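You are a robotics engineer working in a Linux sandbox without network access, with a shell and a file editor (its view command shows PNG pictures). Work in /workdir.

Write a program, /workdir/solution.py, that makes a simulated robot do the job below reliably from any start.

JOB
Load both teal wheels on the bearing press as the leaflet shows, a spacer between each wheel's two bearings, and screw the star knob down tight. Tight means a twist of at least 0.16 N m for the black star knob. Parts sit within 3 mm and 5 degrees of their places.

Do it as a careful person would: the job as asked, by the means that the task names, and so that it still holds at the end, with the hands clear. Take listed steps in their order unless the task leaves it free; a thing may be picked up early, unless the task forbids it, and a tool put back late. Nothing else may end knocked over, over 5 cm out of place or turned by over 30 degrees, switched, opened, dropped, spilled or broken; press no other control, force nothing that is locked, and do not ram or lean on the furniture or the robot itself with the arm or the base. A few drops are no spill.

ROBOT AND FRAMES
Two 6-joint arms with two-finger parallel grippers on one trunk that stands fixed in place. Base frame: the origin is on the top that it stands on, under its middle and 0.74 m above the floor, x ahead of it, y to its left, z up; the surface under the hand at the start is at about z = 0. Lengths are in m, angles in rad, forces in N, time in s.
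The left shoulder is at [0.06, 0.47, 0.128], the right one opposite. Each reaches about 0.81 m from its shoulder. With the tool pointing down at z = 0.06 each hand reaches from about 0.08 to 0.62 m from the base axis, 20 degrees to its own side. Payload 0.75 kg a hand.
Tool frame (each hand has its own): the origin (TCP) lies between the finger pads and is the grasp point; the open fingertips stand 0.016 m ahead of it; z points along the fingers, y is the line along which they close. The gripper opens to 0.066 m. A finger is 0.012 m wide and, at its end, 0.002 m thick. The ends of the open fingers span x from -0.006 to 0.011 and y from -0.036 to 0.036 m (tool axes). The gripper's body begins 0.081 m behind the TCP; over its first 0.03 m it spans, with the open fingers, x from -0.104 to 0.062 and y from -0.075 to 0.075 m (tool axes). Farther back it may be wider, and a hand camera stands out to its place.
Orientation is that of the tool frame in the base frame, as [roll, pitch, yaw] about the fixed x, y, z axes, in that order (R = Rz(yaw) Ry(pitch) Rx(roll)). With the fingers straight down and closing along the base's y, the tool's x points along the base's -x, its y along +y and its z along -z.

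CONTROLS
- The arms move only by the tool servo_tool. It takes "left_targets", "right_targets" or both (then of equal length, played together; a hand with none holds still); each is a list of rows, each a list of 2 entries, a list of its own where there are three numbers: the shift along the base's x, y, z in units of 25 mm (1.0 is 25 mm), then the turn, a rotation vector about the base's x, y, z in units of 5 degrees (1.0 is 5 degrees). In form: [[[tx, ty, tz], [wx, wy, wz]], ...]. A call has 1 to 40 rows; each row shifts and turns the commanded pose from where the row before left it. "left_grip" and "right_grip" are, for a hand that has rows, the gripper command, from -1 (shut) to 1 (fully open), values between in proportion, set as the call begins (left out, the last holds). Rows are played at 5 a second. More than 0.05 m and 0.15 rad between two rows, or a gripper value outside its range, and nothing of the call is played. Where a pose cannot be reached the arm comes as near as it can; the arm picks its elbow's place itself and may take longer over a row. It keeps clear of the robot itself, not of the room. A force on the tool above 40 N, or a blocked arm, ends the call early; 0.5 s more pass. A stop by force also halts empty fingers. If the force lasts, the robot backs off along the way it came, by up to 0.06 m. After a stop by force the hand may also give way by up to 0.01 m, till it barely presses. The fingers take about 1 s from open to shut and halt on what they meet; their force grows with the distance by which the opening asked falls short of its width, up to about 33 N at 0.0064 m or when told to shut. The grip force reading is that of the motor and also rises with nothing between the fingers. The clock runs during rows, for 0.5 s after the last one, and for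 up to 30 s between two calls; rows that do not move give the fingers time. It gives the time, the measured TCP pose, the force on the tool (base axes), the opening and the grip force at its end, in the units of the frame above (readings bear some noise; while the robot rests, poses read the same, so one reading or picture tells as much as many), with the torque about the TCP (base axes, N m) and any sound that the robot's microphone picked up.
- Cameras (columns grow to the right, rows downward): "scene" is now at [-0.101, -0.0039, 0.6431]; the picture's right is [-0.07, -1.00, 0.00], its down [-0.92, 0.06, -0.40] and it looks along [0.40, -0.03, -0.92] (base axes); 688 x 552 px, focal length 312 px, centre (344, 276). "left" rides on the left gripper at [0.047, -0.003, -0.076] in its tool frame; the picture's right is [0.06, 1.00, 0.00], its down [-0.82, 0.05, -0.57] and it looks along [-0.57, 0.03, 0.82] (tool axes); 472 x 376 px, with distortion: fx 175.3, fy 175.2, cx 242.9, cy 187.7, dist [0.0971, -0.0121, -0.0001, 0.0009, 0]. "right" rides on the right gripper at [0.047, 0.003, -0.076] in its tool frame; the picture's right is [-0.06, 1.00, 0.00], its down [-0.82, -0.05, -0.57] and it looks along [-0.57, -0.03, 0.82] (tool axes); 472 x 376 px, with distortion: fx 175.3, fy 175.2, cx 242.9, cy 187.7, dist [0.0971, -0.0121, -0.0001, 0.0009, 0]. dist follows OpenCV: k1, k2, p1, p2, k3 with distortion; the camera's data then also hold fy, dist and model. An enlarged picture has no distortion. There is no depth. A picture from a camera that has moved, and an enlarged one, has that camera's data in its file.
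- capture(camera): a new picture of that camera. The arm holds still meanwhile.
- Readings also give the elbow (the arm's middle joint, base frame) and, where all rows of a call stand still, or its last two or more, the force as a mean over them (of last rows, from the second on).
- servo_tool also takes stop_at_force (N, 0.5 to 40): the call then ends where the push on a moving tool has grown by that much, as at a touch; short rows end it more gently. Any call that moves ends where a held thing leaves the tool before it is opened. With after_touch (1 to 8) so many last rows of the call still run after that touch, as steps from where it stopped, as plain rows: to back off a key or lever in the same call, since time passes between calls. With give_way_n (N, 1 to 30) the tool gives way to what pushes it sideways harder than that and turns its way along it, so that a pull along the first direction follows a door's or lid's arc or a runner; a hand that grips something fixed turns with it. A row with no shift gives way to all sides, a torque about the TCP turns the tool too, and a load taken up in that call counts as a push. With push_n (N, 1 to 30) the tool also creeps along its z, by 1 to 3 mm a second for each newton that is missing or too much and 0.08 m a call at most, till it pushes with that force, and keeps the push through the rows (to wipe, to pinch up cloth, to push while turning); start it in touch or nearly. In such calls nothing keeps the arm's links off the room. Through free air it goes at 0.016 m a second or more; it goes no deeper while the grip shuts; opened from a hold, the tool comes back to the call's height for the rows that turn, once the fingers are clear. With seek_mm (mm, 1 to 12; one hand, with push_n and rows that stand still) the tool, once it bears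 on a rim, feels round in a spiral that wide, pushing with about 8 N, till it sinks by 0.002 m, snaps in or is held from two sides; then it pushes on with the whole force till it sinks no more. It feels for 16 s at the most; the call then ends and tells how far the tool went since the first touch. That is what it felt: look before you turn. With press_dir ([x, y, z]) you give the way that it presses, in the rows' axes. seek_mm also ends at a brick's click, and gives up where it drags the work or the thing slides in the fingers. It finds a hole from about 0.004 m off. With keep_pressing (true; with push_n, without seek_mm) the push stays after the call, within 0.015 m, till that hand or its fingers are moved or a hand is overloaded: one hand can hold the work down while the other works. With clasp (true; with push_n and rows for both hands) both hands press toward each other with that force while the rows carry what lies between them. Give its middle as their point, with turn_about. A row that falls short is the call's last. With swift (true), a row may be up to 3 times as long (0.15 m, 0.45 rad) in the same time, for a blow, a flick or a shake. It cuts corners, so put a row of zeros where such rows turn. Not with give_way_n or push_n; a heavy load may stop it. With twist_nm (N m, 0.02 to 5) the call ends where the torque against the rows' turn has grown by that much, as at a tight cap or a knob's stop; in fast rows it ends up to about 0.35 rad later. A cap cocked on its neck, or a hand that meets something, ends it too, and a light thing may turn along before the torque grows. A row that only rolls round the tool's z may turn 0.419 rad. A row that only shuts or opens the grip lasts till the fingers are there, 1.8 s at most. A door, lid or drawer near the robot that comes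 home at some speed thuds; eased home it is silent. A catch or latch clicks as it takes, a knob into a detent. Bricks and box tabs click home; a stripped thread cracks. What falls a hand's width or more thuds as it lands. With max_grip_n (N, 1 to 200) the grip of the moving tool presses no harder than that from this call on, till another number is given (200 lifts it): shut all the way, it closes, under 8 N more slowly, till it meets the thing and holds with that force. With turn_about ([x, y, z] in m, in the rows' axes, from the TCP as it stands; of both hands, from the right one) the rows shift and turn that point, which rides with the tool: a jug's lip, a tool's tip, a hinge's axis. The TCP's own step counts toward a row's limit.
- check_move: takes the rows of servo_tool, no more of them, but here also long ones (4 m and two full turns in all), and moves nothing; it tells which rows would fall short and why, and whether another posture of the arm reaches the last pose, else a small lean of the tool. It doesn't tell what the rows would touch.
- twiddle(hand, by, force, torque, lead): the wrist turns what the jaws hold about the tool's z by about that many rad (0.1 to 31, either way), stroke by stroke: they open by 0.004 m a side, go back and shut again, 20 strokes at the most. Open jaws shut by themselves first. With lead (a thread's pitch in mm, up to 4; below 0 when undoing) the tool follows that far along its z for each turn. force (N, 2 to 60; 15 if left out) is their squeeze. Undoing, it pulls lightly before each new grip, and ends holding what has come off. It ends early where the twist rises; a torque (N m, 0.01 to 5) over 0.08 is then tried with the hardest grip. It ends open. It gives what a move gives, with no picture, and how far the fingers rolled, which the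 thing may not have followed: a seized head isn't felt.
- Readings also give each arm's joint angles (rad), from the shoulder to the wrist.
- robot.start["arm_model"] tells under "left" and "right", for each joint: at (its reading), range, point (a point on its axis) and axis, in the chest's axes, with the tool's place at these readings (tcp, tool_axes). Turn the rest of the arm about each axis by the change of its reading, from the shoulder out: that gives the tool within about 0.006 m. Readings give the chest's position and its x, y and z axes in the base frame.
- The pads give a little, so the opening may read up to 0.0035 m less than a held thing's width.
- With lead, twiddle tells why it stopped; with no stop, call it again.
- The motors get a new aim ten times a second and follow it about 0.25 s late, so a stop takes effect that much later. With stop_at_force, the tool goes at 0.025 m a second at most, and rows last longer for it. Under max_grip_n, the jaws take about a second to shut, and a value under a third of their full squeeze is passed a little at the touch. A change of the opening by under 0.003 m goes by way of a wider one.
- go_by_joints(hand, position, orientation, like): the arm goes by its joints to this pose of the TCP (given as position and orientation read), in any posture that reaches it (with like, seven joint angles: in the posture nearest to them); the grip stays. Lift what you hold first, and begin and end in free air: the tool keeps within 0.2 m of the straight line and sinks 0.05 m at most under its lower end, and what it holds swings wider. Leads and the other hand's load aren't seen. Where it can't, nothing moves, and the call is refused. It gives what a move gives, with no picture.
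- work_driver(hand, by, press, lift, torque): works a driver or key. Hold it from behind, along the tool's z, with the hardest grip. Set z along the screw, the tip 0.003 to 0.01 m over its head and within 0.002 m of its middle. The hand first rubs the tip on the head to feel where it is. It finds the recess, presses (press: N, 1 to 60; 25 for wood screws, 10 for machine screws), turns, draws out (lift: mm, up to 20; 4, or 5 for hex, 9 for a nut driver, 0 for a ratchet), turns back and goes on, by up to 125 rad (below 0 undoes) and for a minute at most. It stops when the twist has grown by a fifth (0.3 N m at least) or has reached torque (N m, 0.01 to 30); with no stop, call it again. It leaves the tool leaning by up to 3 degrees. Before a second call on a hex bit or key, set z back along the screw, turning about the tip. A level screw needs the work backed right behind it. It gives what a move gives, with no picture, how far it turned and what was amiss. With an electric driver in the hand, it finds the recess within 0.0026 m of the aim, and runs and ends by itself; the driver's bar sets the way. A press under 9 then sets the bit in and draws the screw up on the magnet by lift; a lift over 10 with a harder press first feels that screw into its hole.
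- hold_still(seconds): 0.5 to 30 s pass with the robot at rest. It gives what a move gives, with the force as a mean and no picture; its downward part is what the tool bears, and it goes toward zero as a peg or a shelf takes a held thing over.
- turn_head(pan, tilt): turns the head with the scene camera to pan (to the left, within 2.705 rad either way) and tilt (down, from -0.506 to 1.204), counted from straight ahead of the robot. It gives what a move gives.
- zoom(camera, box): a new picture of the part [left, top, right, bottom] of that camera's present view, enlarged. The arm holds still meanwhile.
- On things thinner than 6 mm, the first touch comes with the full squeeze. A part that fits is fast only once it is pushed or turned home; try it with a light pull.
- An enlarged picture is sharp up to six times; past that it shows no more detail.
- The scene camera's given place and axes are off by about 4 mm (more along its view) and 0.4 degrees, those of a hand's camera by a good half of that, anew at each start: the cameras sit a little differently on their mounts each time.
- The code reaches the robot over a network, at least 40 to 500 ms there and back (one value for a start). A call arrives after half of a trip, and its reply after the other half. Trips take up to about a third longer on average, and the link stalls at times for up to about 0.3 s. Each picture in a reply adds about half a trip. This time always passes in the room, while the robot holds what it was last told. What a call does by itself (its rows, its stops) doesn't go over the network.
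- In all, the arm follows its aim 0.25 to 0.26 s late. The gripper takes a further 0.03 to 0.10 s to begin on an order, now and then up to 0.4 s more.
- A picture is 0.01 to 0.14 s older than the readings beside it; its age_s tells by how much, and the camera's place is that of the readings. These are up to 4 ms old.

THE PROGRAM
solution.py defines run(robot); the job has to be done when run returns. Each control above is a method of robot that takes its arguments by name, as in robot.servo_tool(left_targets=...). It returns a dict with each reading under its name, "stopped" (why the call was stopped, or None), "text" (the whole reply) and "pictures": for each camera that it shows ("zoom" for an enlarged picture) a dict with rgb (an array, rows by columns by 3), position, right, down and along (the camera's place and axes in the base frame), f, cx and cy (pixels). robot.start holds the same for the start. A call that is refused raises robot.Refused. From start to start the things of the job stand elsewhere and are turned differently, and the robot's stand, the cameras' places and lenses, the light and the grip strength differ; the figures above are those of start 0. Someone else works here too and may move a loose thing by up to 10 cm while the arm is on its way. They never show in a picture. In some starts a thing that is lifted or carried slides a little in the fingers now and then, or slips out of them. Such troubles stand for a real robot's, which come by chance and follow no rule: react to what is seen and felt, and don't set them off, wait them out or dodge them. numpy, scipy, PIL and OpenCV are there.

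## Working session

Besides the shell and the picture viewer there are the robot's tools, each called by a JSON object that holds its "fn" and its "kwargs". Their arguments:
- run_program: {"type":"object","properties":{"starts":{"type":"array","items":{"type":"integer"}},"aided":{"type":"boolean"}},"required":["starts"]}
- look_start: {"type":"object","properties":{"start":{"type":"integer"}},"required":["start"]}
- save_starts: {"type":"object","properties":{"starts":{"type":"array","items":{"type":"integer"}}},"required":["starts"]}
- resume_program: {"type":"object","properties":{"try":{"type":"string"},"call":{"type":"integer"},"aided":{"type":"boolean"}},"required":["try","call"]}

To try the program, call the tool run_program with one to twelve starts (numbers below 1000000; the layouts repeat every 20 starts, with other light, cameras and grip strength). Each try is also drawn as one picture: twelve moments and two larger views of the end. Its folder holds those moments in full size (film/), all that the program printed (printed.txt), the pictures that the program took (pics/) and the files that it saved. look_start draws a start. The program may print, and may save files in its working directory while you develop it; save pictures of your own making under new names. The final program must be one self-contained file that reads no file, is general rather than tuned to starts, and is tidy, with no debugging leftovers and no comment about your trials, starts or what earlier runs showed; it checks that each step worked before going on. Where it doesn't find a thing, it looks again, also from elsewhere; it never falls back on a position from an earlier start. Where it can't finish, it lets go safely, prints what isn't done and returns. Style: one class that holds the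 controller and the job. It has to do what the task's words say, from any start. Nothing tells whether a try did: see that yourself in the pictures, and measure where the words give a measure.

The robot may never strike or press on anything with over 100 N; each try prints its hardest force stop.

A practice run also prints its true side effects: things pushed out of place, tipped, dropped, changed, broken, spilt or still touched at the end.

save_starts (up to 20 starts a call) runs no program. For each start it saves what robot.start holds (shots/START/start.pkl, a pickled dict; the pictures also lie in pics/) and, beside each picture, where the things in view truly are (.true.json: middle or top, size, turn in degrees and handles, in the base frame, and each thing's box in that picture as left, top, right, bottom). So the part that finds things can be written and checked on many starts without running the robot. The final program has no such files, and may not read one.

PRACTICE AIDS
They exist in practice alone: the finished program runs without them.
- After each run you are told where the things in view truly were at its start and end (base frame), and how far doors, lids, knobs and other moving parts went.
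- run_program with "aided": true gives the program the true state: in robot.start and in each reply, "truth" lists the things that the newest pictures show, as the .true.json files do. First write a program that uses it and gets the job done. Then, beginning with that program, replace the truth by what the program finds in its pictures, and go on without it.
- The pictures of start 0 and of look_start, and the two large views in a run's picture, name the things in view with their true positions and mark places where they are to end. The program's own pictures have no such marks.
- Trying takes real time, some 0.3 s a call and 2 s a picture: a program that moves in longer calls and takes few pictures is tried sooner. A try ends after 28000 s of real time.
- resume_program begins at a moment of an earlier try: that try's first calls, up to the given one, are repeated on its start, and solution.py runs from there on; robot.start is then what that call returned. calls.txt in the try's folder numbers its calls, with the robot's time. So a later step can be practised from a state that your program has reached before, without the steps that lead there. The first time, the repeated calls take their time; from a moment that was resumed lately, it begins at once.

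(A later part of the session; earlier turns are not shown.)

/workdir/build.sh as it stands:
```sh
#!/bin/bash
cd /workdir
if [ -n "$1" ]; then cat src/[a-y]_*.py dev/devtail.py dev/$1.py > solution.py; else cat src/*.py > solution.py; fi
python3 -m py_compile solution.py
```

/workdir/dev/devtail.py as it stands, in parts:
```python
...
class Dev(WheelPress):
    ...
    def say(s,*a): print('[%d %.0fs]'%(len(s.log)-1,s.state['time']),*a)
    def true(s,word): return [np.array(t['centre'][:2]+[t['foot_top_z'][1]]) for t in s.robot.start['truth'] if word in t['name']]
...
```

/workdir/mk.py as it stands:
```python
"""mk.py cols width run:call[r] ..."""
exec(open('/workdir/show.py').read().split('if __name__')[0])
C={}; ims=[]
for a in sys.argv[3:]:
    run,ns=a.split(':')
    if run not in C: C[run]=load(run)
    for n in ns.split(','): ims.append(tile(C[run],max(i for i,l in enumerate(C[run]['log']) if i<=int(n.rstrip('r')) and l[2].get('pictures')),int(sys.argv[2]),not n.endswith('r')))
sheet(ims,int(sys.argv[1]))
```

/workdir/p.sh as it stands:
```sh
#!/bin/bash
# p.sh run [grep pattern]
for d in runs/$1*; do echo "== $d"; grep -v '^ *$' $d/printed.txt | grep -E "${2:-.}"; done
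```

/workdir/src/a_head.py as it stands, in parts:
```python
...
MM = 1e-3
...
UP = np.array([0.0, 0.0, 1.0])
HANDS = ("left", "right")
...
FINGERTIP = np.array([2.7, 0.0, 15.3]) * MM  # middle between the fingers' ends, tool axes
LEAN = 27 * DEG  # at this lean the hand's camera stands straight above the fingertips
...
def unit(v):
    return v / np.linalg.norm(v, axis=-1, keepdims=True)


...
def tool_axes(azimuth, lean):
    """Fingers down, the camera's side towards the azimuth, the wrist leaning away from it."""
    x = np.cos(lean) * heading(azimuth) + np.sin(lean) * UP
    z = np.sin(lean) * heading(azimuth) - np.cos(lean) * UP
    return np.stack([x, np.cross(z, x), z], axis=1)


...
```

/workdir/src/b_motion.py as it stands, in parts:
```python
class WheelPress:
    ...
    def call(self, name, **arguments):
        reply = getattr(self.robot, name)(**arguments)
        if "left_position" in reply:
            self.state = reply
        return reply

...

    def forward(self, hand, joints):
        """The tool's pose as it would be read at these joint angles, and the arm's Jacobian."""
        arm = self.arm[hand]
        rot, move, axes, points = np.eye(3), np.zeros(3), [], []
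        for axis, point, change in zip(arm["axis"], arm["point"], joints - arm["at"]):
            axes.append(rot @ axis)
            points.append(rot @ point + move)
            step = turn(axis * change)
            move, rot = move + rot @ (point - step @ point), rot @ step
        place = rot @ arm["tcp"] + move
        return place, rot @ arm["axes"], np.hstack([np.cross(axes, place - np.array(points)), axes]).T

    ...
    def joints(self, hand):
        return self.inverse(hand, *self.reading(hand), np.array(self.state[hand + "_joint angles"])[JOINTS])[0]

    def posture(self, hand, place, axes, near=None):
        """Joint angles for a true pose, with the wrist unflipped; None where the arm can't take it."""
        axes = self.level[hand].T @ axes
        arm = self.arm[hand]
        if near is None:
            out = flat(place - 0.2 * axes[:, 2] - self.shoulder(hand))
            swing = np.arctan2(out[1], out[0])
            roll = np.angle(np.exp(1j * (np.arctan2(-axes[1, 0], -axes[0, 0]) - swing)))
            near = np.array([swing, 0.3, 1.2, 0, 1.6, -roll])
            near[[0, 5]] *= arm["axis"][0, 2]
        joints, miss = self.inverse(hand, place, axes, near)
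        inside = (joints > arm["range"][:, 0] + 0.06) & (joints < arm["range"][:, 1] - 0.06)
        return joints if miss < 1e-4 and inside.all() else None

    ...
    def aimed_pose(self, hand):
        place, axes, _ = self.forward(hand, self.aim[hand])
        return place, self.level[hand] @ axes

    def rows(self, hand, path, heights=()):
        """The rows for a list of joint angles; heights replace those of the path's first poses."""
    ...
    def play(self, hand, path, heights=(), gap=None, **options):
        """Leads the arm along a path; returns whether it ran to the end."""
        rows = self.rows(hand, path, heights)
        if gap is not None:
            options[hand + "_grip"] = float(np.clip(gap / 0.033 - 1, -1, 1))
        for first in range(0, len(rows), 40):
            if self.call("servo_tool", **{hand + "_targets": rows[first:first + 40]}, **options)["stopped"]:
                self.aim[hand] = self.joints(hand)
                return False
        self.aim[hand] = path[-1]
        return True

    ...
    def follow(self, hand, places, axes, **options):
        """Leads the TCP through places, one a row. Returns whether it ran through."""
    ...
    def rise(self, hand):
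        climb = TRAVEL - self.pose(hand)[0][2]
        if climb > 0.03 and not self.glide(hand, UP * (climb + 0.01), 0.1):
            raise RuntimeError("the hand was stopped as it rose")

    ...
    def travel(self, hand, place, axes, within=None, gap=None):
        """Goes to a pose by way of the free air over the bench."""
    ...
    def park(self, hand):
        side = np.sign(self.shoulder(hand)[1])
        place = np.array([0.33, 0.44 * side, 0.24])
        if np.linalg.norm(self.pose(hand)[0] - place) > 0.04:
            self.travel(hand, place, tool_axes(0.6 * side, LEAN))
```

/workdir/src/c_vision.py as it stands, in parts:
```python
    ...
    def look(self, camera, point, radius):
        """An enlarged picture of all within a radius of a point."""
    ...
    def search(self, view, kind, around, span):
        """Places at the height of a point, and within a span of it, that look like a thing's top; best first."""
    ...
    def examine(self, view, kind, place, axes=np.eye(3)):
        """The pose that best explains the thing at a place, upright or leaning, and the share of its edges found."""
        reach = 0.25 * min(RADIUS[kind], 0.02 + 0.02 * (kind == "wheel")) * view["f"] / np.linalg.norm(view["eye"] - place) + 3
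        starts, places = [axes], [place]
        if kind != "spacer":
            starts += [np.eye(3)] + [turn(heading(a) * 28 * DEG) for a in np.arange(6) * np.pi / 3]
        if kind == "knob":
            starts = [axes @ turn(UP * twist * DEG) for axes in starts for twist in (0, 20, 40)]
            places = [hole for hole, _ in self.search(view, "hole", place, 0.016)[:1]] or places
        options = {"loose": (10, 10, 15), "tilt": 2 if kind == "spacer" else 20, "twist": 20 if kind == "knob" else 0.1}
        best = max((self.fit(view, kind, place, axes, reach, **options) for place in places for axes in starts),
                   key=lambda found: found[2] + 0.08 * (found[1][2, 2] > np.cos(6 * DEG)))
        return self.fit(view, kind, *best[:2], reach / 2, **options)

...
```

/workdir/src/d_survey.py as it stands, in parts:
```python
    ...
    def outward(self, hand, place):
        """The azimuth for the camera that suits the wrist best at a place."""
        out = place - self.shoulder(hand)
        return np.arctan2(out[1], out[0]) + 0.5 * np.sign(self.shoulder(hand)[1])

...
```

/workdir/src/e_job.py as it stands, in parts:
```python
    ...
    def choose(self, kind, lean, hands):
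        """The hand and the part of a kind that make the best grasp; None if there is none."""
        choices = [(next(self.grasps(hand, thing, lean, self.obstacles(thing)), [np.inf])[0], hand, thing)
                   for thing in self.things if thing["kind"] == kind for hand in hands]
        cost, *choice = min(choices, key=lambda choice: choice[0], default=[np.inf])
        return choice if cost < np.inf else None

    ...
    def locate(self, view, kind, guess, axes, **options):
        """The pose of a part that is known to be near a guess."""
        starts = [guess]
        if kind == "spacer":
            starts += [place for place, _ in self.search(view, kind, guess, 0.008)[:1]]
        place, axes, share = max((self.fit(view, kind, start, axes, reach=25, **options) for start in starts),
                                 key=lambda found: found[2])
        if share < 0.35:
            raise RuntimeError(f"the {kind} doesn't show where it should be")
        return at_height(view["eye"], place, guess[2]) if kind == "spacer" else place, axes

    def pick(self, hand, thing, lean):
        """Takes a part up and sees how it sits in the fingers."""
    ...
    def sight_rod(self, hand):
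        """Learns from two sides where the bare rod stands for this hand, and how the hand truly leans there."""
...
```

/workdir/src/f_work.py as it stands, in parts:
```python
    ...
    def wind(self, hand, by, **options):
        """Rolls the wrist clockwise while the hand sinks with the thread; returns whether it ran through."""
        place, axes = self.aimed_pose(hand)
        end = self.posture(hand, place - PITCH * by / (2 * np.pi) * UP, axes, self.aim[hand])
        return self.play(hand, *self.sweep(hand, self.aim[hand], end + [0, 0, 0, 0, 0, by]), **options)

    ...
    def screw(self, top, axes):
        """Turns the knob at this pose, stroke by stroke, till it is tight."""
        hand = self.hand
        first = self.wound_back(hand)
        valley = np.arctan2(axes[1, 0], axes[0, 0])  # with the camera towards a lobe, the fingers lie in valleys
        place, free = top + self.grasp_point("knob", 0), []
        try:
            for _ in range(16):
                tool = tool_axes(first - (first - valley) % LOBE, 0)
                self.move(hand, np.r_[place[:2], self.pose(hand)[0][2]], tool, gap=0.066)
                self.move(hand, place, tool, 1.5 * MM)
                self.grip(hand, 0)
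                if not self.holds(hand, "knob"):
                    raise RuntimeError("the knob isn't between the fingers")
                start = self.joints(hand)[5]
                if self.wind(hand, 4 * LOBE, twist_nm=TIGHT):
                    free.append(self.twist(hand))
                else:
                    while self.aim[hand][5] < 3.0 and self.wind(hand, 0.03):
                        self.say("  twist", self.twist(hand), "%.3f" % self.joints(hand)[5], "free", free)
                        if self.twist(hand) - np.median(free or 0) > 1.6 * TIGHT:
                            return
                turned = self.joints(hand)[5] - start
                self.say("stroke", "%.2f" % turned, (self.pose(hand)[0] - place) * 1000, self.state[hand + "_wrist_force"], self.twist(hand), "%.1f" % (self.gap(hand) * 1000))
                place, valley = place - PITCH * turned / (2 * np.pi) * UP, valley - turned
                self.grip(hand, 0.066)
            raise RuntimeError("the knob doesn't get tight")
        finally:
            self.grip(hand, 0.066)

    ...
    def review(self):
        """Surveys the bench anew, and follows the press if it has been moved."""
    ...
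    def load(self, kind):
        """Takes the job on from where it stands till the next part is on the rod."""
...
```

View /workdir/m.png

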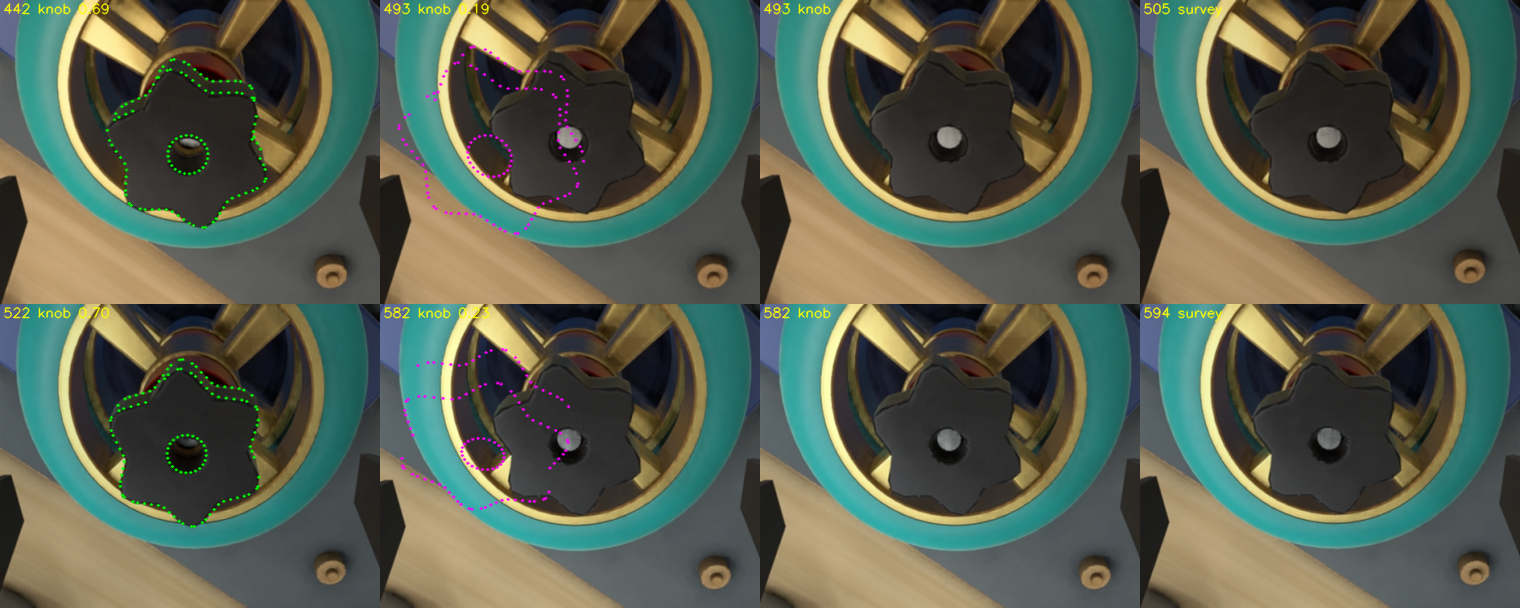

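```bash
cd /workdir && cat t13.py; python3 t13.py 031_start142 left 510 560 | cut -c1-220
```

```text
exec(open('/workdir/show.py').read().split('if __name__')[0])
np.set_printoptions(precision=1,suppress=True,linewidth=200)
D=load(sys.argv[1]); h=sys.argv[2]
for i in range(int(sys.argv[3]),int(sys.argv[4])+1):
    n,k,r=D['log'][i]
    if h+'_targets' in k:
        rows=np.array(k[h+'_targets']); print(i,len(rows),rows[:,0].sum(0)*25,np.array(r[h+'_position'])*1000,(np.array(r[h+'_joint angles'])[JOINTS]*1000).astype(int),r[h+'_wrist_force'],'%.1f'%(r[h+'_finger_gap']*1000),(r['stopped'] or '')[:22])
    elif n not in('zoom','servo_tool','capture'): print(i,n,k,r['text'][:700])
511 8 [  1.7 -36.9 -11.3] [320.3  42.1 158.5] [1018  541 1018   12 1606 2646] [-0.7, 1.1, 2.7] 34.6 
512 8 [-0.7 -1.1  1.1] [319.5  39.9 159.2] [1022  552  998   10 1618 2639] [-1.4, 2.9, 1.5] 34.6 
513 8 [0.1 0.6 0.2] [320.6  41.8 160. ] [1018  536 1020   12 1599 2637] [1.6, -2.7, 3.6] 34.6 
514 8 [-0.6 -0.5 -0.2] [319.6  40.1 160. ] [1025  543 1010    7 1607 2646] [-1.2, 1.1, 2.0] 34.6 
516 8 [ -0.    0.  -14.6] [319.   39.  151.2] [1026  534 1054    9 1560 2648] [5.1, -9.3, 14.0] 34.6 
517 5 [0 0 0] [319.   37.8 149.3] [1030  531 1065    2 1541 2662] [7.7, -7.4, 16.0] 34.1 
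518 40 [ 0.  -0.1 -0.9] [319.2  37.3 148.6] [1030  531 1070    3 1534 2815] [0.9, -2.2, 1.6] 33.7 stopped in row 4 (left
519 5 [0. 0. 0.] [319.2  37.3 148.7] [1030  531 1070    3 1534 2810] [0.9, -0.6, -0.6] 66.0 
520 4 [-0.   0.  51.3] [318.7  38.4 203.1] [1030  536  878    3 1714 2806] [-7.0, 12.2, -5.4] 66.0 
521 4 [ 0. -0.  0.] [318.9  36.6 202.9] [1030  546  860    9 1724 2627] [-7.5, 11.4, -5.8] 66.0 
522 3 [  5.7   5.5 -21.5] [325.3  41.3 186.2] [1014  567  880    7 1717 2620] [-0.3, -1.0, 2.0] 66.0 
523 7 [-5.4  0.6  0.3] [323.5  43.2 171.1] [1014  559  946   10 1674 2623] [9.9, -14.8, 3.7] 66.0 
524 7 [-4.   0.2  7.6] [318.9  42.7 179.8] [1022  534  960   10 1665 2635] [9.3, -14.5, 3.5] 66.0 
526 3 [  4.8  -1.8 -11.2] [319.4  42.2 177.2] [1022  545  949    9 1674 2576] [-6.6, 11.7, -4.9] 66.0 
527 8 [ -5.3   0.5 -16.1] [317.5  42.9 164.3] [1022  506 1058   12 1571 2576] [-0.6, 0.9, 1.1] 66.0 
528 7 [  1.1  -1.3 -12.3] [317.   41.5 152.2] [1026  532 1052   10 1576 2580] [0.2, 0.8, 2.1] 66.0 
529 8 [ 1.   0.1 -0.1] [318.6  41.7 153.3] [1022  536 1044   12 1581 2574] [2.0, -2.0, 3.7] 66.0 
530 5 [0. 0. 0.] [318.6  41.1 152.2] [1025  534 1049   10 1574 2578] [5.1, -6.5, 9.3] 35.7 
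531 37 [ 0.  -0.1 -0.8] [318.9  40.7 152. ] [1025  539 1040    9 1581 2686] [-1.4, 1.9, -1.3] 34.1 stopped in row 4 (left
532 2 [-0.  0. -0.] [318.9  40.7 152. ] [1025  539 1042    9 1580 2707] [4.5, -8.4, 5.1] 34.1 
533 2 [-0.  0. -0.] [318.9  40.7 152. ] [1025  538 1045    9 1576 2738] [6.2, -11.5, 8.0] 34.1 
534 2 [-0.  0. -0.] [318.7  41.  152.1] [1025  538 1044    9 1580 2766] [-2.7, 5.9, -3.7] 34.1 
535 2 [-0.  0. -0.] [318.7  41.  152.2] [1026  538 1044    5 1580 2798] [-3.3, 8.0, -2.1] 34.1 
536 2 [-0.  0. -0.] [318.7  41.  152.3] [1026  538 1044    5 1580 2829] [-3.6, 7.2, -3.6] 34.1 
537 2 [-0.  0. -0.] [318.7  41.  152.4] [1026  538 1042    7 1580 2859] [-3.5, 6.7, -3.0] 34.1 
538 2 [-0.  0. -0.] [318.7  41.  152.5] [1026  538 1042    3 1581 2890] [-3.0, 6.4, -1.7] 34.1 
539 2 [-0.  0. -0.] [318.8  41.  152.5] [1026  539 1042    5 1581 2922] [-4.2, 7.3, -3.5] 34.1 
540 2 [-0.  0. -0.] [318.8  41.  152.7] [1026  539 1040    5 1581 2951] [-2.5, 4.6, -1.0] 34.1 
541 2 [-0. -0. -0.] [318.9  41.1 152.7] [1028  539 1040    2 1581 2979] [-2.6, 4.4, -1.3] 34.1 
542 2 [-0. -0. -0.] [318.8  41.  152.7] [1026  539 1040    5 1583 3007] [-2.1, 4.2, -0.5] 34.1 
543 5 [0. 0. 0.] [318.8  41.  152.6] [1026  539 1040    5 1581 3007] [1.1, -2.0, 0.5] 66.2 
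544 9 [ 3.8  2.4 21.2] [322.   42.8 161.1] [1014  529 1030   16 1590 2136] [1.5, -4.0, -2.9] 66.2 
545 7 [ -4.1  -1.5 -21.2] [321.   43.2 157.9] [1014  527 1042   19 1583 2136] [-1.0, 1.8, 0.6] 66.2 
546 7 [-2.4 -1.6 -6. ] [317.7  41.  151.9] [1026  538 1047   10 1578 2149] [1.7, -2.0, 4.4] 66.2 
547 5 [0. 0. 0.] [317.7  40.7 150.1] [1026  539 1047   12 1576 2149] [4.1, -5.5, 7.3] 35.6 
548 37 [-0.  -0.1 -0.8] [318.9  40.4 150.1] [1026  543 1042    5 1578 3056] [1.1, -1.2, 2.6] 35.6 
549 5 [0. 0. 0.] [318.2  40.7 149.8] [1026  543 1042    9 1581 3056] [-0.5, 3.1, -0.4] 65.3 
550 36 [ 4.7  1.8 19.2] [320.   42.8 155.1] [1022  539 1031    3 1597 -993] [1.0, -1.3, -3.1] 65.3 
551 7 [ -4.1  -1.4 -18.6] [318.1  42.3 150.3] [1025  546 1037    7 1593 -988] [-1.4, 2.8, 0.3] 65.3 
552 5 [0. 0. 0.] [318.9  43.2 148.7] [1022  546 1042    3 1590 -990] [-0.7, 2.8, 0.6] 33.9 
553 37 [-0.1  0.  -0.8] [319.2  40.6 149. ] [1022  555 1026   14 1593 3054] [8.9, -13.9, 8.8] 33.9 
554 5 [0. 0. 0.] [319.3  40.6 149. ] [1022  555 1028   14 1593 3054] [1.4, -3.1, 2.1] 66.2 
555 19 [ 4.5  1.  19.5] [322.   42.8 154.7] [1018  546 1020    2 1604  988] [5.5, -10.0, 0.5] 66.2 
556 7 [ -4.2  -1.4 -18.6] [320.9  42.8 149.3] [1020  557 1022    5 1606  984] [-4.1, 7.6, -1.6] 66.2 
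557 19 [-2.3 -1.2  1.7] [317.3  40.6 152.5] [1033  543 1035   -3 1590 2438] [2.0, -2.6, 2.7] 66.2 
558 8 [ 1.3  1.  -1.5] [318.9  42.1 151.8] [1022  536 1051    9 1576 2431] [0.8, 0.3, 2.2] 66.2 
559 5 [0. 0. 0.] [318.9  42.1 151.3] [1022  536 1052    9 1574 2431] [1.6, -3.0, 6.8] 34.2 
560 37 [-0.  -0.1 -0.8] [318.1  41.8 151.3] [1025  536 1051    7 1576 3056] [-0.5, -0.6, 4.5] 34.2 
```

```bash
cd /workdir && python3 - <<'E'
import pickle,numpy as np
np.set_printoptions(precision=3,suppress=True,linewidth=200)
L=pickle.load(open('runs/031_start142/log.pkl','rb'))['log']
for i in (517,518,531,548,553,560,567):
    n,k,r=L[i]
    print(i,n,{a:(b if 'targets' not in a else len(b)) for a,b in k.items()})
    print('   ',r['text'][:900].replace('\n',' | '))
    print('   aim',r['aim']['left'])
m=L[0][2]['arm_model']['left']; print(np.array(m['range']))
E
```

```text
517 servo_tool {'left_targets': 5, 'push_n': 6, 'seek_mm': 4}
    time: 974.0 | left_position: [0.319, 0.0378, 0.1493] | left_orientation: [3.141, -0.003, -1.51] | left_wrist_force: [7.7, -7.4, 16.0] | left_mean force: [0.29, 0.69, 10.17] | left_torque: [0.29, 0.25, 0.02] | left_finger_gap: 0.0341 | left_grip_force: 31.1 | left_joint angles: [1.03, 0.531, 0.0, 1.065, 0.002, 1.541, 2.662] | left_elbow: [0.1639, 0.2952, 0.3567] | right_position: [0.3273, -0.4372, 0.2608] | right_orientation: [-3.114, -0.499, -0.619] | right_wrist_force: [2.0, -0.3, 0.3] | right_mean force: [0.53, 0.34, -0.02] | right_torque: [0.01, -0.03, -0.04] | right_finger_gap: 0.0473 | right_grip_force: 0.0 | right_joint angles: [0.422, -0.513, 0.0, 2.026, -0.421, 1.354, -2.073] | right_elbow: [-0.0286, -0.5053, 0.4165] | left joints allow a turn about the tool's z of: [5.585, -0.349] | the left tool went since the first touch: [0.0, -0.0015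, -0.0016] | chest position: [-0.0, -0.0, 0.1281] | chest axes: [[1.0, 0.0, 0.0001], [
   aim [1.024 0.543 1.059 0.009 1.559 2.644]
518 servo_tool {'left_targets': 40, 'twist_nm': 0.16}
    time: 975.4 | left_position: [0.3192, 0.0373, 0.1486] | left_orientation: [3.14, -0.009, -1.354] | left_wrist_force: [0.9, -2.2, 1.6] | left_torque: [-0.23, 0.1, 0.05] | left_finger_gap: 0.0337 | left_grip_force: 31.4 | left_joint angles: [1.03, 0.531, 0.0, 1.07, 0.003, 1.534, 2.815] | left_elbow: [0.1639, 0.2952, 0.3567] | right_position: [0.3273, -0.4372, 0.2608] | right_orientation: [-3.114, -0.499, -0.619] | right_wrist_force: [0.2, 0.1, 0.2] | right_torque: [0.0, 0.0, 0.07] | right_finger_gap: 0.0473 | right_grip_force: 0.0 | right_joint angles: [0.422, -0.513, 0.0, 2.026, -0.421, 1.354, -2.073] | right_elbow: [-0.0286, -0.5053, 0.4165] | left joints allow a turn about the tool's z of: [5.76, -0.175] | chest position: [-0.0, -0.0, 0.1281] | chest axes: [[1.0, 0.0, 0.0], [0.0, 1.0, 0.0], [0.0, 0.0, 1.0]] | head pan, tilt: [-0.185, 1.016] | stopped in row 4 (left hand): the torque grew by the amount asked; the commanded pose 
   aim [1.03  0.531 1.065 0.002 1.542 2.661]
531 servo_tool {'left_targets': 37, 'twist_nm': 0.16}
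    time: 997.8 | left_position: [0.3189, 0.0407, 0.152] | left_orientation: [3.124, 0.016, -1.478] | left_wrist_force: [-1.4, 1.9, -1.3] | left_torque: [-0.14, -0.3, 0.0] | left_finger_gap: 0.0341 | left_grip_force: 31.2 | left_joint angles: [1.025, 0.539, 0.0, 1.04, 0.009, 1.581, 2.686] | left_elbow: [0.1687, 0.296, 0.3533] | right_position: [0.3272, -0.4373, 0.2609] | right_orientation: [-3.112, -0.499, -0.619] | right_wrist_force: [0.6, -0.6, 0.5] | right_torque: [0.01, -0.01, 0.01] | right_finger_gap: 0.0473 | right_grip_force: 0.1 | right_joint angles: [0.422, -0.515, 0.0, 2.026, -0.421, 1.354, -2.073] | right_elbow: [-0.0286, -0.5053, 0.4165] | left joints allow a turn about the tool's z of: [5.585, -0.349] | chest position: [-0.0, -0.0, 0.1281] | chest axes: [[1.0, 0.0, 0.0], [0.0, 1.0, 0.0], [0.0, 0.0, 1.0]] | head pan, tilt: [-0.185, 1.016] | stopped in row 4 (left hand): the torque grew by the amount asked; the commanded 
   aim [1.023 0.536 1.046 0.011 1.58  2.575]
548 servo_tool {'left_targets': 37, 'twist_nm': 0.16}
    time: 1022.5 | left_position: [0.3189, 0.0404, 0.1501] | left_orientation: [3.134, 0.021, -1.11] | left_wrist_force: [1.1, -1.2, 2.6] | left_torque: [0.14, -0.01, -0.03] | left_finger_gap: 0.0356 | left_grip_force: 31.0 | left_joint angles: [1.026, 0.543, 0.0, 1.042, 0.005, 1.578, 3.056] | left_elbow: [0.1684, 0.2929, 0.3532] | left hand out of reach, approached as far as the arm can: row 9 (row 9: joint 6 at its end (1 is at the shoulder); short by 0.001 m and 0.07 rad) | right_position: [0.3272, -0.4374, 0.261] | right_orientation: [-3.112, -0.499, -0.621] | right_wrist_force: [1.1, 0.2, -0.3] | right_torque: [0.01, -0.01, -0.02] | right_finger_gap: 0.0473 | right_grip_force: 0.1 | right_joint angles: [0.422, -0.515, 0.0, 2.026, -0.421, 1.354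, -2.073] | right_elbow: [-0.0286, -0.5053, 0.4165] | left joints allow a turn about the tool's z of: [6.109, 0.0] | chest position: [-0.0, -0.0, 0.1281] | chest axes: [[1.0, 0.0, 0.0], 
   aim [1.025 0.536 1.048 0.011 1.578 2.149]
553 servo_tool {'left_targets': 37, 'twist_nm': 0.16}
    time: 1044.1 | left_position: [0.3192, 0.0406, 0.149] | left_orientation: [3.126, 0.033, -1.11] | left_wrist_force: [8.9, -13.9, 8.8] | left_torque: [0.12, -0.05, 0.01] | left_finger_gap: 0.0339 | left_grip_force: 31.5 | left_joint angles: [1.023, 0.555, 0.0, 1.026, 0.014, 1.593, 3.054] | left_elbow: [0.1657, 0.2908, 0.3546] | left hand out of reach, approached as far as the arm can: row 36 (row 36: joint 6 at its end (1 is at the shoulder); short by 0.002 m and 0.07 rad) | right_position: [0.3272, -0.4374, 0.261] | right_orientation: [-3.112, -0.499, -0.621] | right_wrist_force: [0.5, 0.0, 0.5] | right_torque: [0.0, 0.02, 0.0] | right_finger_gap: 0.0473 | right_grip_force: 0.0 | right_joint angles: [0.422, -0.515, 0.0, 2.026, -0.421, 1.354, -2.073] | right_elbow: [-0.0287, -0.5091, 0.4214] | left joints allow a turn about the tool's z of: [6.109, 0.0] | chest position: [-0.0, -0.0, 0.1281] | chest axes: [[1.0, 0.0, 0.0001], [
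   aim [1.024 0.541 1.043 0.009 1.586 0.322]
560 servo_tool {'left_targets': 37, 'twist_nm': 0.16}
    time: 1064.2 | left_position: [0.3181, 0.0418, 0.1513] | left_orientation: [3.133, 0.021, -1.11] | left_wrist_force: [-0.5, -0.6, 4.5] | left_torque: [0.1, -0.01, -0.03] | left_finger_gap: 0.0342 | left_grip_force: 30.9 | left_joint angles: [1.025, 0.536, 0.0, 1.051, 0.007, 1.576, 3.056] | left_elbow: [0.163, 0.2941, 0.3556] | left hand out of reach, approached as far as the arm can: row 7 (row 7: joint 6 at its end (1 is at the shoulder); short by 0.002 m and 0.122 rad) | right_position: [0.3272, -0.4374, 0.261] | right_orientation: [-3.112, -0.499, -0.621] | right_wrist_force: [0.5, 0.5, -0.3] | right_torque: [-0.03, -0.01, 0.01] | right_finger_gap: 0.0473 | right_grip_force: 0.1 | right_joint angles: [0.422, -0.515, 0.0, 2.026, -0.421, 1.354, -2.073] | right_elbow: [-0.0287, -0.5091, 0.4214] | left joints allow a turn about the tool's z of: [6.109, 0.0] | chest position: [-0.0, -0.0, 0.1281] | chest axes: [[1.0, 0.0, 0.0], 
   aim [1.023 0.535 1.051 0.01  1.575 2.432]
567 servo_tool {'left_targets': 37, 'twist_nm': 0.16}
    time: 1091.3 | left_position: [0.3191, 0.0409, 0.1477] | left_orientation: [3.133, 0.047, -1.112] | left_wrist_force: [-3.3, 5.6, -0.1] | left_torque: [-0.25, -0.15, -0.02] | left_finger_gap: 0.0347 | left_grip_force: 31.3 | left_joint angles: [1.026, 0.564, 0.0, 1.016, 0.003, 1.609, 3.056] | left_elbow: [0.1688, 0.2872, 0.3494] | left hand out of reach, approached as far as the arm can: row 24 (row 24: joint 6 at its end (1 is at the shoulder); short by 0.001 m and 0.052 rad) | right_position: [0.3272, -0.4374, 0.261] | right_orientation: [-3.112, -0.499, -0.621] | right_wrist_force: [-0.3, 0.1, 0.1] | right_torque: [0.01, 0.01, 0.03] | right_finger_gap: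 0.0473 | right_grip_force: 0.0 | right_joint angles: [0.422, -0.515, 0.0, 2.026, -0.421, 1.354, -2.073] | right_elbow: [-0.0287, -0.5091, 0.4214] | left joints allow a turn about the tool's z of: [6.109, 0.0] | chest position: [-0.0, -0.0, 0.1281] | chest axes: [[1.0, 0.0, 0.
   aim [1.022 0.545 1.035 0.006 1.591 0.383]
[[-3.054  3.054]
 [-1.815  1.222]
 [ 0.     0.   ]
 [ 0.035  3.107]
 [-3.054  3.054]
 [-1.833  2.199]
 [-3.054  3.054]]
```

```bash
cd /workdir && ./p.sh 031_start157 | sed -n '/--- wheel left/,/on rod wheel/p' | head -30; python3 t13.py 031_start157 left 112 132 | cut -c1-200; ./p.sh 031_start157 | sed -n '/\[268 529s\] --- bearing/,/292 574s/p'; python3 mk.py 5 300 031_start157:116,119,124,126,128,275,277,278,280,280r
```

```text
[103 203s] --- wheel left [374. 216.  52.] tilt [0. 0.]
[107 211s]   examine wheel [374.88 217.35  54.37] tilt [0.11 0.04] 0.98
[116 226s]   down [-0.15 -0.97  2.36] az 89
[119 230s] held [-0.13 -0.07  2.07] [0.24 1.  ] 30.9
[125 242s]   tip [-0.3 -0.6] 0.50
[129 247s]   tip [0.4 0.8] 0.62 off part [  0.47   0.17 -28.97]
  [130] STOP servo_tool stopped in row 7 (left hand): the held thing left the tool; the comman
Step 3: the arm was stopped on its way.
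[130 250s] TROUBLE the arm was stopped on its way
[138 254s] survey [293.    9.   42.5] wh[ 374 -198] dr[382 -44] dr[411  73] be[ 251 -178] be[252 137] be[ 252 -119] sp[ 251 -237] kn[ 337 -322] kn[ 419 -471] kn[332  24]
[142 278s]   tip [-0.5 -0.9] 0.74
[143 278s] on rod wheel [-0.25  0.03 -1.63] 0.96 ray -2.4
112 7 [ 0.3 -1.  -1.3] [374.1 207.7  81.1] [ 845  485 1450 -311 1573 -681] [-0.7, 0.7, 3.8] 39.8 
114 7 [ 0.7  1.4 -0.9] [375.2 209.1  78.5] [ 843  489 1454 -312 1567 -682] [-3.0, 4.1, 1.3] 39.8 
116 7 [ -0.    0.  -22.3] [375.1 208.5  58.6] [ 843  513 1482 -312 1511 -665] [1.2, -1.3, 4.4] 39.8 
117 5 [0. 0. 0.] [375.  208.5  58.3] [ 845  515 1484 -316 1511 -661] [0.5, -1.0, 4.6] 30.9 
118 8 [-0.  0. 50.] [372.1 211.   92. ] [ 845  485 1422 -316 1635 -700] [0.3, 0.1, -7.8] 30.9 
120 7 [ -0.   0. 108.] [375.3 206.3 202.4] [ 846  435 1129 -339 1957 -813] [-1.2, 1.3, -6.6] 30.9 
121 6 [-125.3   25.8   14.9] [251.5 233.2 224.6] [ 908 -175 1777  -26 1550 -808] [5.1, -6.0, 2.4] 30.9 
122 15 [-0.1  0.1 -0. ] [249.3 234.2 225.9] [  904  -175  1773   -14  1564 -2360] [-2.4, 3.2, -6.7] 30.9 
123 9 [  11.1 -201.7  -19.8] [259.9  35.3 200.8] [ 1258   154  1541  -328  1080 -2375] [-2.6, 7.7, -3.4] 30.9 
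124 7 [ -2.2  -1.1 -28.9] [259.4  31.  178.4] [ 1264   190  1564  -339  1045 -2361] [0.1, 1.3, -0.4] 30.9 
126 8 [ 25.1 -16.9 -11.1] [285.1  14.8 166.5] [ 1223   269  1497  -340  1008 -2400] [0.9, 0.2, 1.4] 30.9 
127 8 [-0.4 -0.4  0.5] [284.8  14.1 167.8] [ 1225   269  1492  -340  1016 -2396] [0.2, -0.7, 1.8] 30.9 
130 8 [-0.5  1.7  3.3] [284.4  16.  173.1] [ 1223   258  1489  -339  1026 -2403] [-1.3, 2.5, -1.1] 0.0 stopped in row 7 (left
131 17 [ 43.5 425.9  79.9] [330.8 439.9 258.9] [  414  -525  2049  -433  1311 -2072] [4.0, -2.2, 2.0] 0.0 
[268 529s] --- bearing left [252. 138.  29.] tilt [0. 0.]
[272 538s]   examine bearing [248.36 136.06  30.42] tilt [-0.03 -0.34] 1.00
Step 6: the bearing doesn't show where it should be.
[280 558s] TROUBLE the bearing doesn't show where it should be
[292 574s] survey [293.    9.   42.5] wh[ 374 -198] be[252 137] be[ 252 -119] sp[ 251 -237] kn[ 337 -322] kn[ 418 -474]
```

View /workdir/m.png

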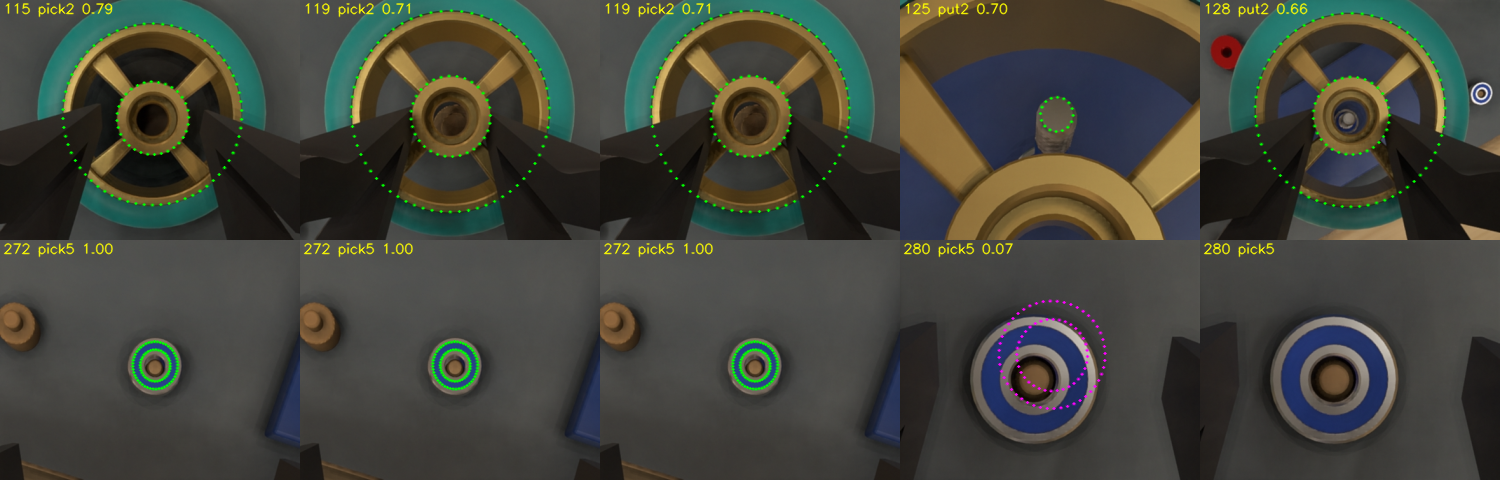

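```bash
cd /workdir && python3 - <<'E'
import re
def sub(f,a,b,n=1):
    s=open(f).read(); assert s.count(a)>=1,(f,a); open(f,'w').write(s.replace(a,b) if n==0 else s.replace(a,b,n))
sub('src/c_vision.py','''places = [hole for hole, _ in self.search(view, "hole", place, 0.016)[:1]] or places''','''places += [hole for hole, _ in self.search(view, "hole", place, 0.016)[:1]]''')
sub('src/b_motion.py','''            if self.call("servo_tool", **{hand + "_targets": rows[first:first + 40]}, **options)["stopped"]:
''','''            reply = self.call("servo_tool", **{hand + "_targets": rows[first:first + 40]}, **options)
            if reply["stopped"] or "out of reach" in reply["text"]:
''')
sub('src/b_motion.py','''    def forward(self, hand, joints):''','''    def sense(self, hand):
        """The arms are mirror images: 1 if the last joint rolls a hanging tool clockwise, else -1."""
        return np.sign(self.arm[hand]["axis"][0, 2])

    def forward(self, hand, joints):''')
sub('src/b_motion.py','''near[[0, 5]] *= arm["axis"][0, 2]''','''near[[0, 5]] *= self.sense(hand)''')
sub('src/f_work.py','''end + [0, 0, 0, 0, 0, by])''','''end + [0, 0, 0, 0, 0, by * self.sense(hand)])''')
sub('src/f_work.py','''while self.aim[hand][5] < 3.0 and''','''while self.aim[hand][5] * self.sense(hand) < 2.95 and''')
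sub('src/f_work.py','''turned = self.joints(hand)[5] - start''','''turned = (self.joints(hand)[5] - start) * self.sense(hand)''')
sub('src/e_job.py','''        starts = [guess]
        if kind == "spacer":
            starts += [place for place, _ in self.search(view, kind, guess, 0.008)[:1]]
''','''        starts = [guess] + [place for place, _ in self.search(view, "hole" if kind == "knob" else kind, guess, 0.008)[:1]]
''')
E
grep -n "out of reach" -r runs/0[23]*/calls.txt | wc -l
python3 - <<'E'
import pickle,glob,json
for d in sorted(glob.glob('/workdir/runs/0[23]*')):
    try: L=pickle.load(open(d+'/log.pkl','rb'))['log']
    except Exception as e: continue
    o=[(i,r.get('tag'),r['text'][r['text'].find('out of reach')-12:][:170].replace('\n',' ')) for i,(n,k,r) in enumerate(L) if n=='servo_tool' and 'out of reach' in r['text']]
    if o: print(d,len(o),o[:2])
f=glob.glob('/workdir/shots/3/pics/*scene*.true.json')+glob.glob('/workdir/shots/3/*.true.json'); print(f[:1])
for t in json.load(open(f[0])) if isinstance(json.load(open(f[0])),list) else json.load(open(f[0])).get('things',[]): print(t)
E
```

```text
0
/workdir/runs/023_start0 1 [(158, 'pick4', " right hand out of reach, approached as far as the arm can: row 4 (row 4: the arm would meet the robot's body; short by 0.004 m and 0.0 rad) right joints allow a turn abo")]
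/workdir/runs/031_start142 14 [(548, 'knob', '] left hand out of reach, approached as far as the arm can: row 9 (row 9: joint 6 at its end (1 is at the shoulder); short by 0.001 m and 0.07 rad) right_position: [0.327'), (553, 'knob', '] left hand out of reach, approached as far as the arm can: row 36 (row 36: joint 6 at its end (1 is at the shoulder); short by 0.002 m and 0.07 rad) right_position: [0.3')]
['/workdir/shots/3/pics/000_scene.true.json']
{'name': 'bearing press', 'centre': [0.251, -0.02, 0.071], 'size': [0.15, 0.11, 0.117], 'yaw': -90.0, 'tilt': 0, 'foot_top_z': [0.012, 0.129], 'box': [271, 282, 348, 342]}
{'name': 'blue sealed bearing', 'centre': [0.206, 0.11, 0.026], 'size': [0.022, 0.022, 0.007], 'yaw': -90.0, 'tilt': 0, 'foot_top_z': [0.022, 0.029], 'box': [243, 336, 255, 348]}
{'name': 'bearing spacer', 'centre': [0.206, 0.23, 0.027], 'size': [0.012, 0.013, 0.01], 'yaw': -90.0, 'tilt': 0, 'foot_top_z': [0.022, 0.032], 'box': [183, 351, 192, 359]}
{'name': 'teal stunt wheel', 'centre': [0.331, 0.19, 0.042], 'size': [0.108, 0.108, 0.024], 'yaw': -90.0, 'tilt': 0, 'foot_top_z': [0.03, 0.054], 'box': [179, 272, 231, 318]}
{'name': 'blue sealed bearing', 'centre': [0.206, 0.17, 0.026], 'size': [0.022, 0.022, 0.007], 'yaw': -90.0, 'tilt': 0, 'foot_top_z': [0.022, 0.029], 'box': [213, 343, 225, 354]}
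{'name': 'red press drift', 'centre': [0.135, 0.233, 0.007], 'size': [0.029, 0.029, 0.014], 'yaw': -53.0, 'tilt': 0, 'foot_top_z': [0.0, 0.014], 'box': [180, 385, 199, 403]}
{'name': 'blue sealed bearing', 'centre': [0.206, -0.15, 0.026], 'size': [0.022, 0.022, 0.007], 'yaw': -90.0, 'tilt': 0, 'foot_top_z': [0.022, 0.029], 'box': [366, 310, 377, 320]}
{'name': 'bearing spacer', 'centre': [0.206, -0.27, 0.027], 'size': [0.012, 0.013, 0.01], 'yaw': -90.0, 'tilt': 0, 'foot_top_z': [0.022, 0.032], 'box': [421, 299, 428, 307]}
{'name': 'teal stunt wheel', 'centre': [0.331, -0.23, 0.042], 'size': [0.108, 0.108, 0.024], 'yaw': -90.0, 'tilt': 0, 'foot_top_z': [0.03, 0.054], 'box': [366, 239, 413, 278]}
{'name': 'blue sealed bearing', 'centre': [0.206, -0.21, 0.026], 'size': [0.022, 0.022, 0.007], 'yaw': -90.0, 'tilt': 0, 'foot_top_z': [0.022, 0.029], 'box': [393, 304, 403, 314]}
{'name': 'red press drift', 'centre': [0.139, -0.305, 0.013], 'size': [0.029, 0.029, 0.014], 'yaw': 144.0, 'tilt': 29, 'foot_top_z': [-0.003, 0.029], 'box': [442, 323, 458, 337]}
{'name': 'black star knob', 'centre': [0.281, -0.34, 0.026], 'size': [0.037, 0.035, 0.016], 'yaw': -90.0, 'tilt': 0, 'foot_top_z': [0.018, 0.034], 'box': [432, 261, 449, 277]}
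{'name': 'wheel press kit board', 'centre': [0.311, -0.02, 0.018], 'size': [0.88, 0.32, 0.035], 'yaw': -90.0, 'tilt': 0, 'foot_top_z': [0.0, 0.035], 'box': [85, 210, 511, 410]}
{'name': 'wheel press leaflet', 'centre': [0.576, -0.02, 0.133], 'size': [0.42, 0.193, 0.265], 'yaw': -90.0, 'tilt': 0, 'foot_top_z': [0.0, 0.265], 'box': [172, 97, 371, 252]}
```

```bash
cd /workdir && python3 - <<'E'
def sub(f,a,b,n=1):
    s=open(f).read(); assert s.count(a)>=1,(f,a); open(f,'w').write(s.replace(a,b) if n==0 else s.replace(a,b,n))
sub('src/b_motion.py','''            if reply["stopped"] or "out of reach" in reply["text"]:
                self.aim[hand] = self.joints(hand)
                return False
''','''            if reply["stopped"] or "out of reach" in reply["text"]:
                self.aim[hand] = self.joints(hand)
                return not reply["stopped"]
''')
E
cat > dev/x11.py <<'E'
def experiment(g):
    rng=np.random.default_rng(int(g.state['left_position'][0]*1e4))
    g.review()
    for hand in HANDS:
        g.park(HANDS[hand=='left']); g.sight_rod(hand)
    for kind in ('spacer','bearing','drift','bearing','spacer','knob','drift','bearing','wheel'):
        try:
            g.pick(*g.choose(kind,LEAN,HANDS),LEAN); hand=g.hand; g.tried=[]
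            g.rise(hand)
            here,axes=g.aimed_pose(hand)
            to=np.r_[(g.press['place']+rng.uniform(-.08,.08,3))[:2],here[2]]
            axes=tool_axes(g.outward(hand,to),LEAN)
            mid=here+(to-here)*rng.uniform(0.1,0.7)
            g.travel(hand,mid,axes)
            on=mid+0.1*unit(to-here)
            g.follow(hand,np.linspace(mid,on,4)[1:],axes,gap=0.066)
            g.say('DROP',kind,mid*1000)
            g.hand=None
        except Exception as e: g.say('ERR',kind,e); g.hand=None
    old=g.things
    g.review()
    truth=g.call('capture',camera='scene')['truth']
    for t in truth:
        kind=next((k for k in ('spacer','drift','knob','sealed','stunt') if k in t['name']),None)
        if not kind: continue
        p=np.array(t['centre'])
        if min(np.linalg.norm(p-np.array(u['centre'])) for u in g.robot.start['truth'] if u['name']==t['name'])<0.003: continue
        hand='left' if p[1]>0 else 'right'
        try:
            g.park(HANDS[hand=='left'])
            tool=tool_axes(g.outward(hand,p),LEAN)
            spot=p-tool@FINGERTIP+0.12*UP
            g.tag='look'
            g.travel(hand,spot,tool,4*MM,gap=0.066)
            g.look(hand,p,0.05+0.03*(kind=='stunt')); g.log[-1][2]['true']=t
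            g.say('LOOK',kind,p*1000,t['tilt'],t['yaw'])
        except Exception as e: g.say('ERR',kind,p*1000,t['tilt'],e)
E
./build.sh x11
```

```text
(no output)
```

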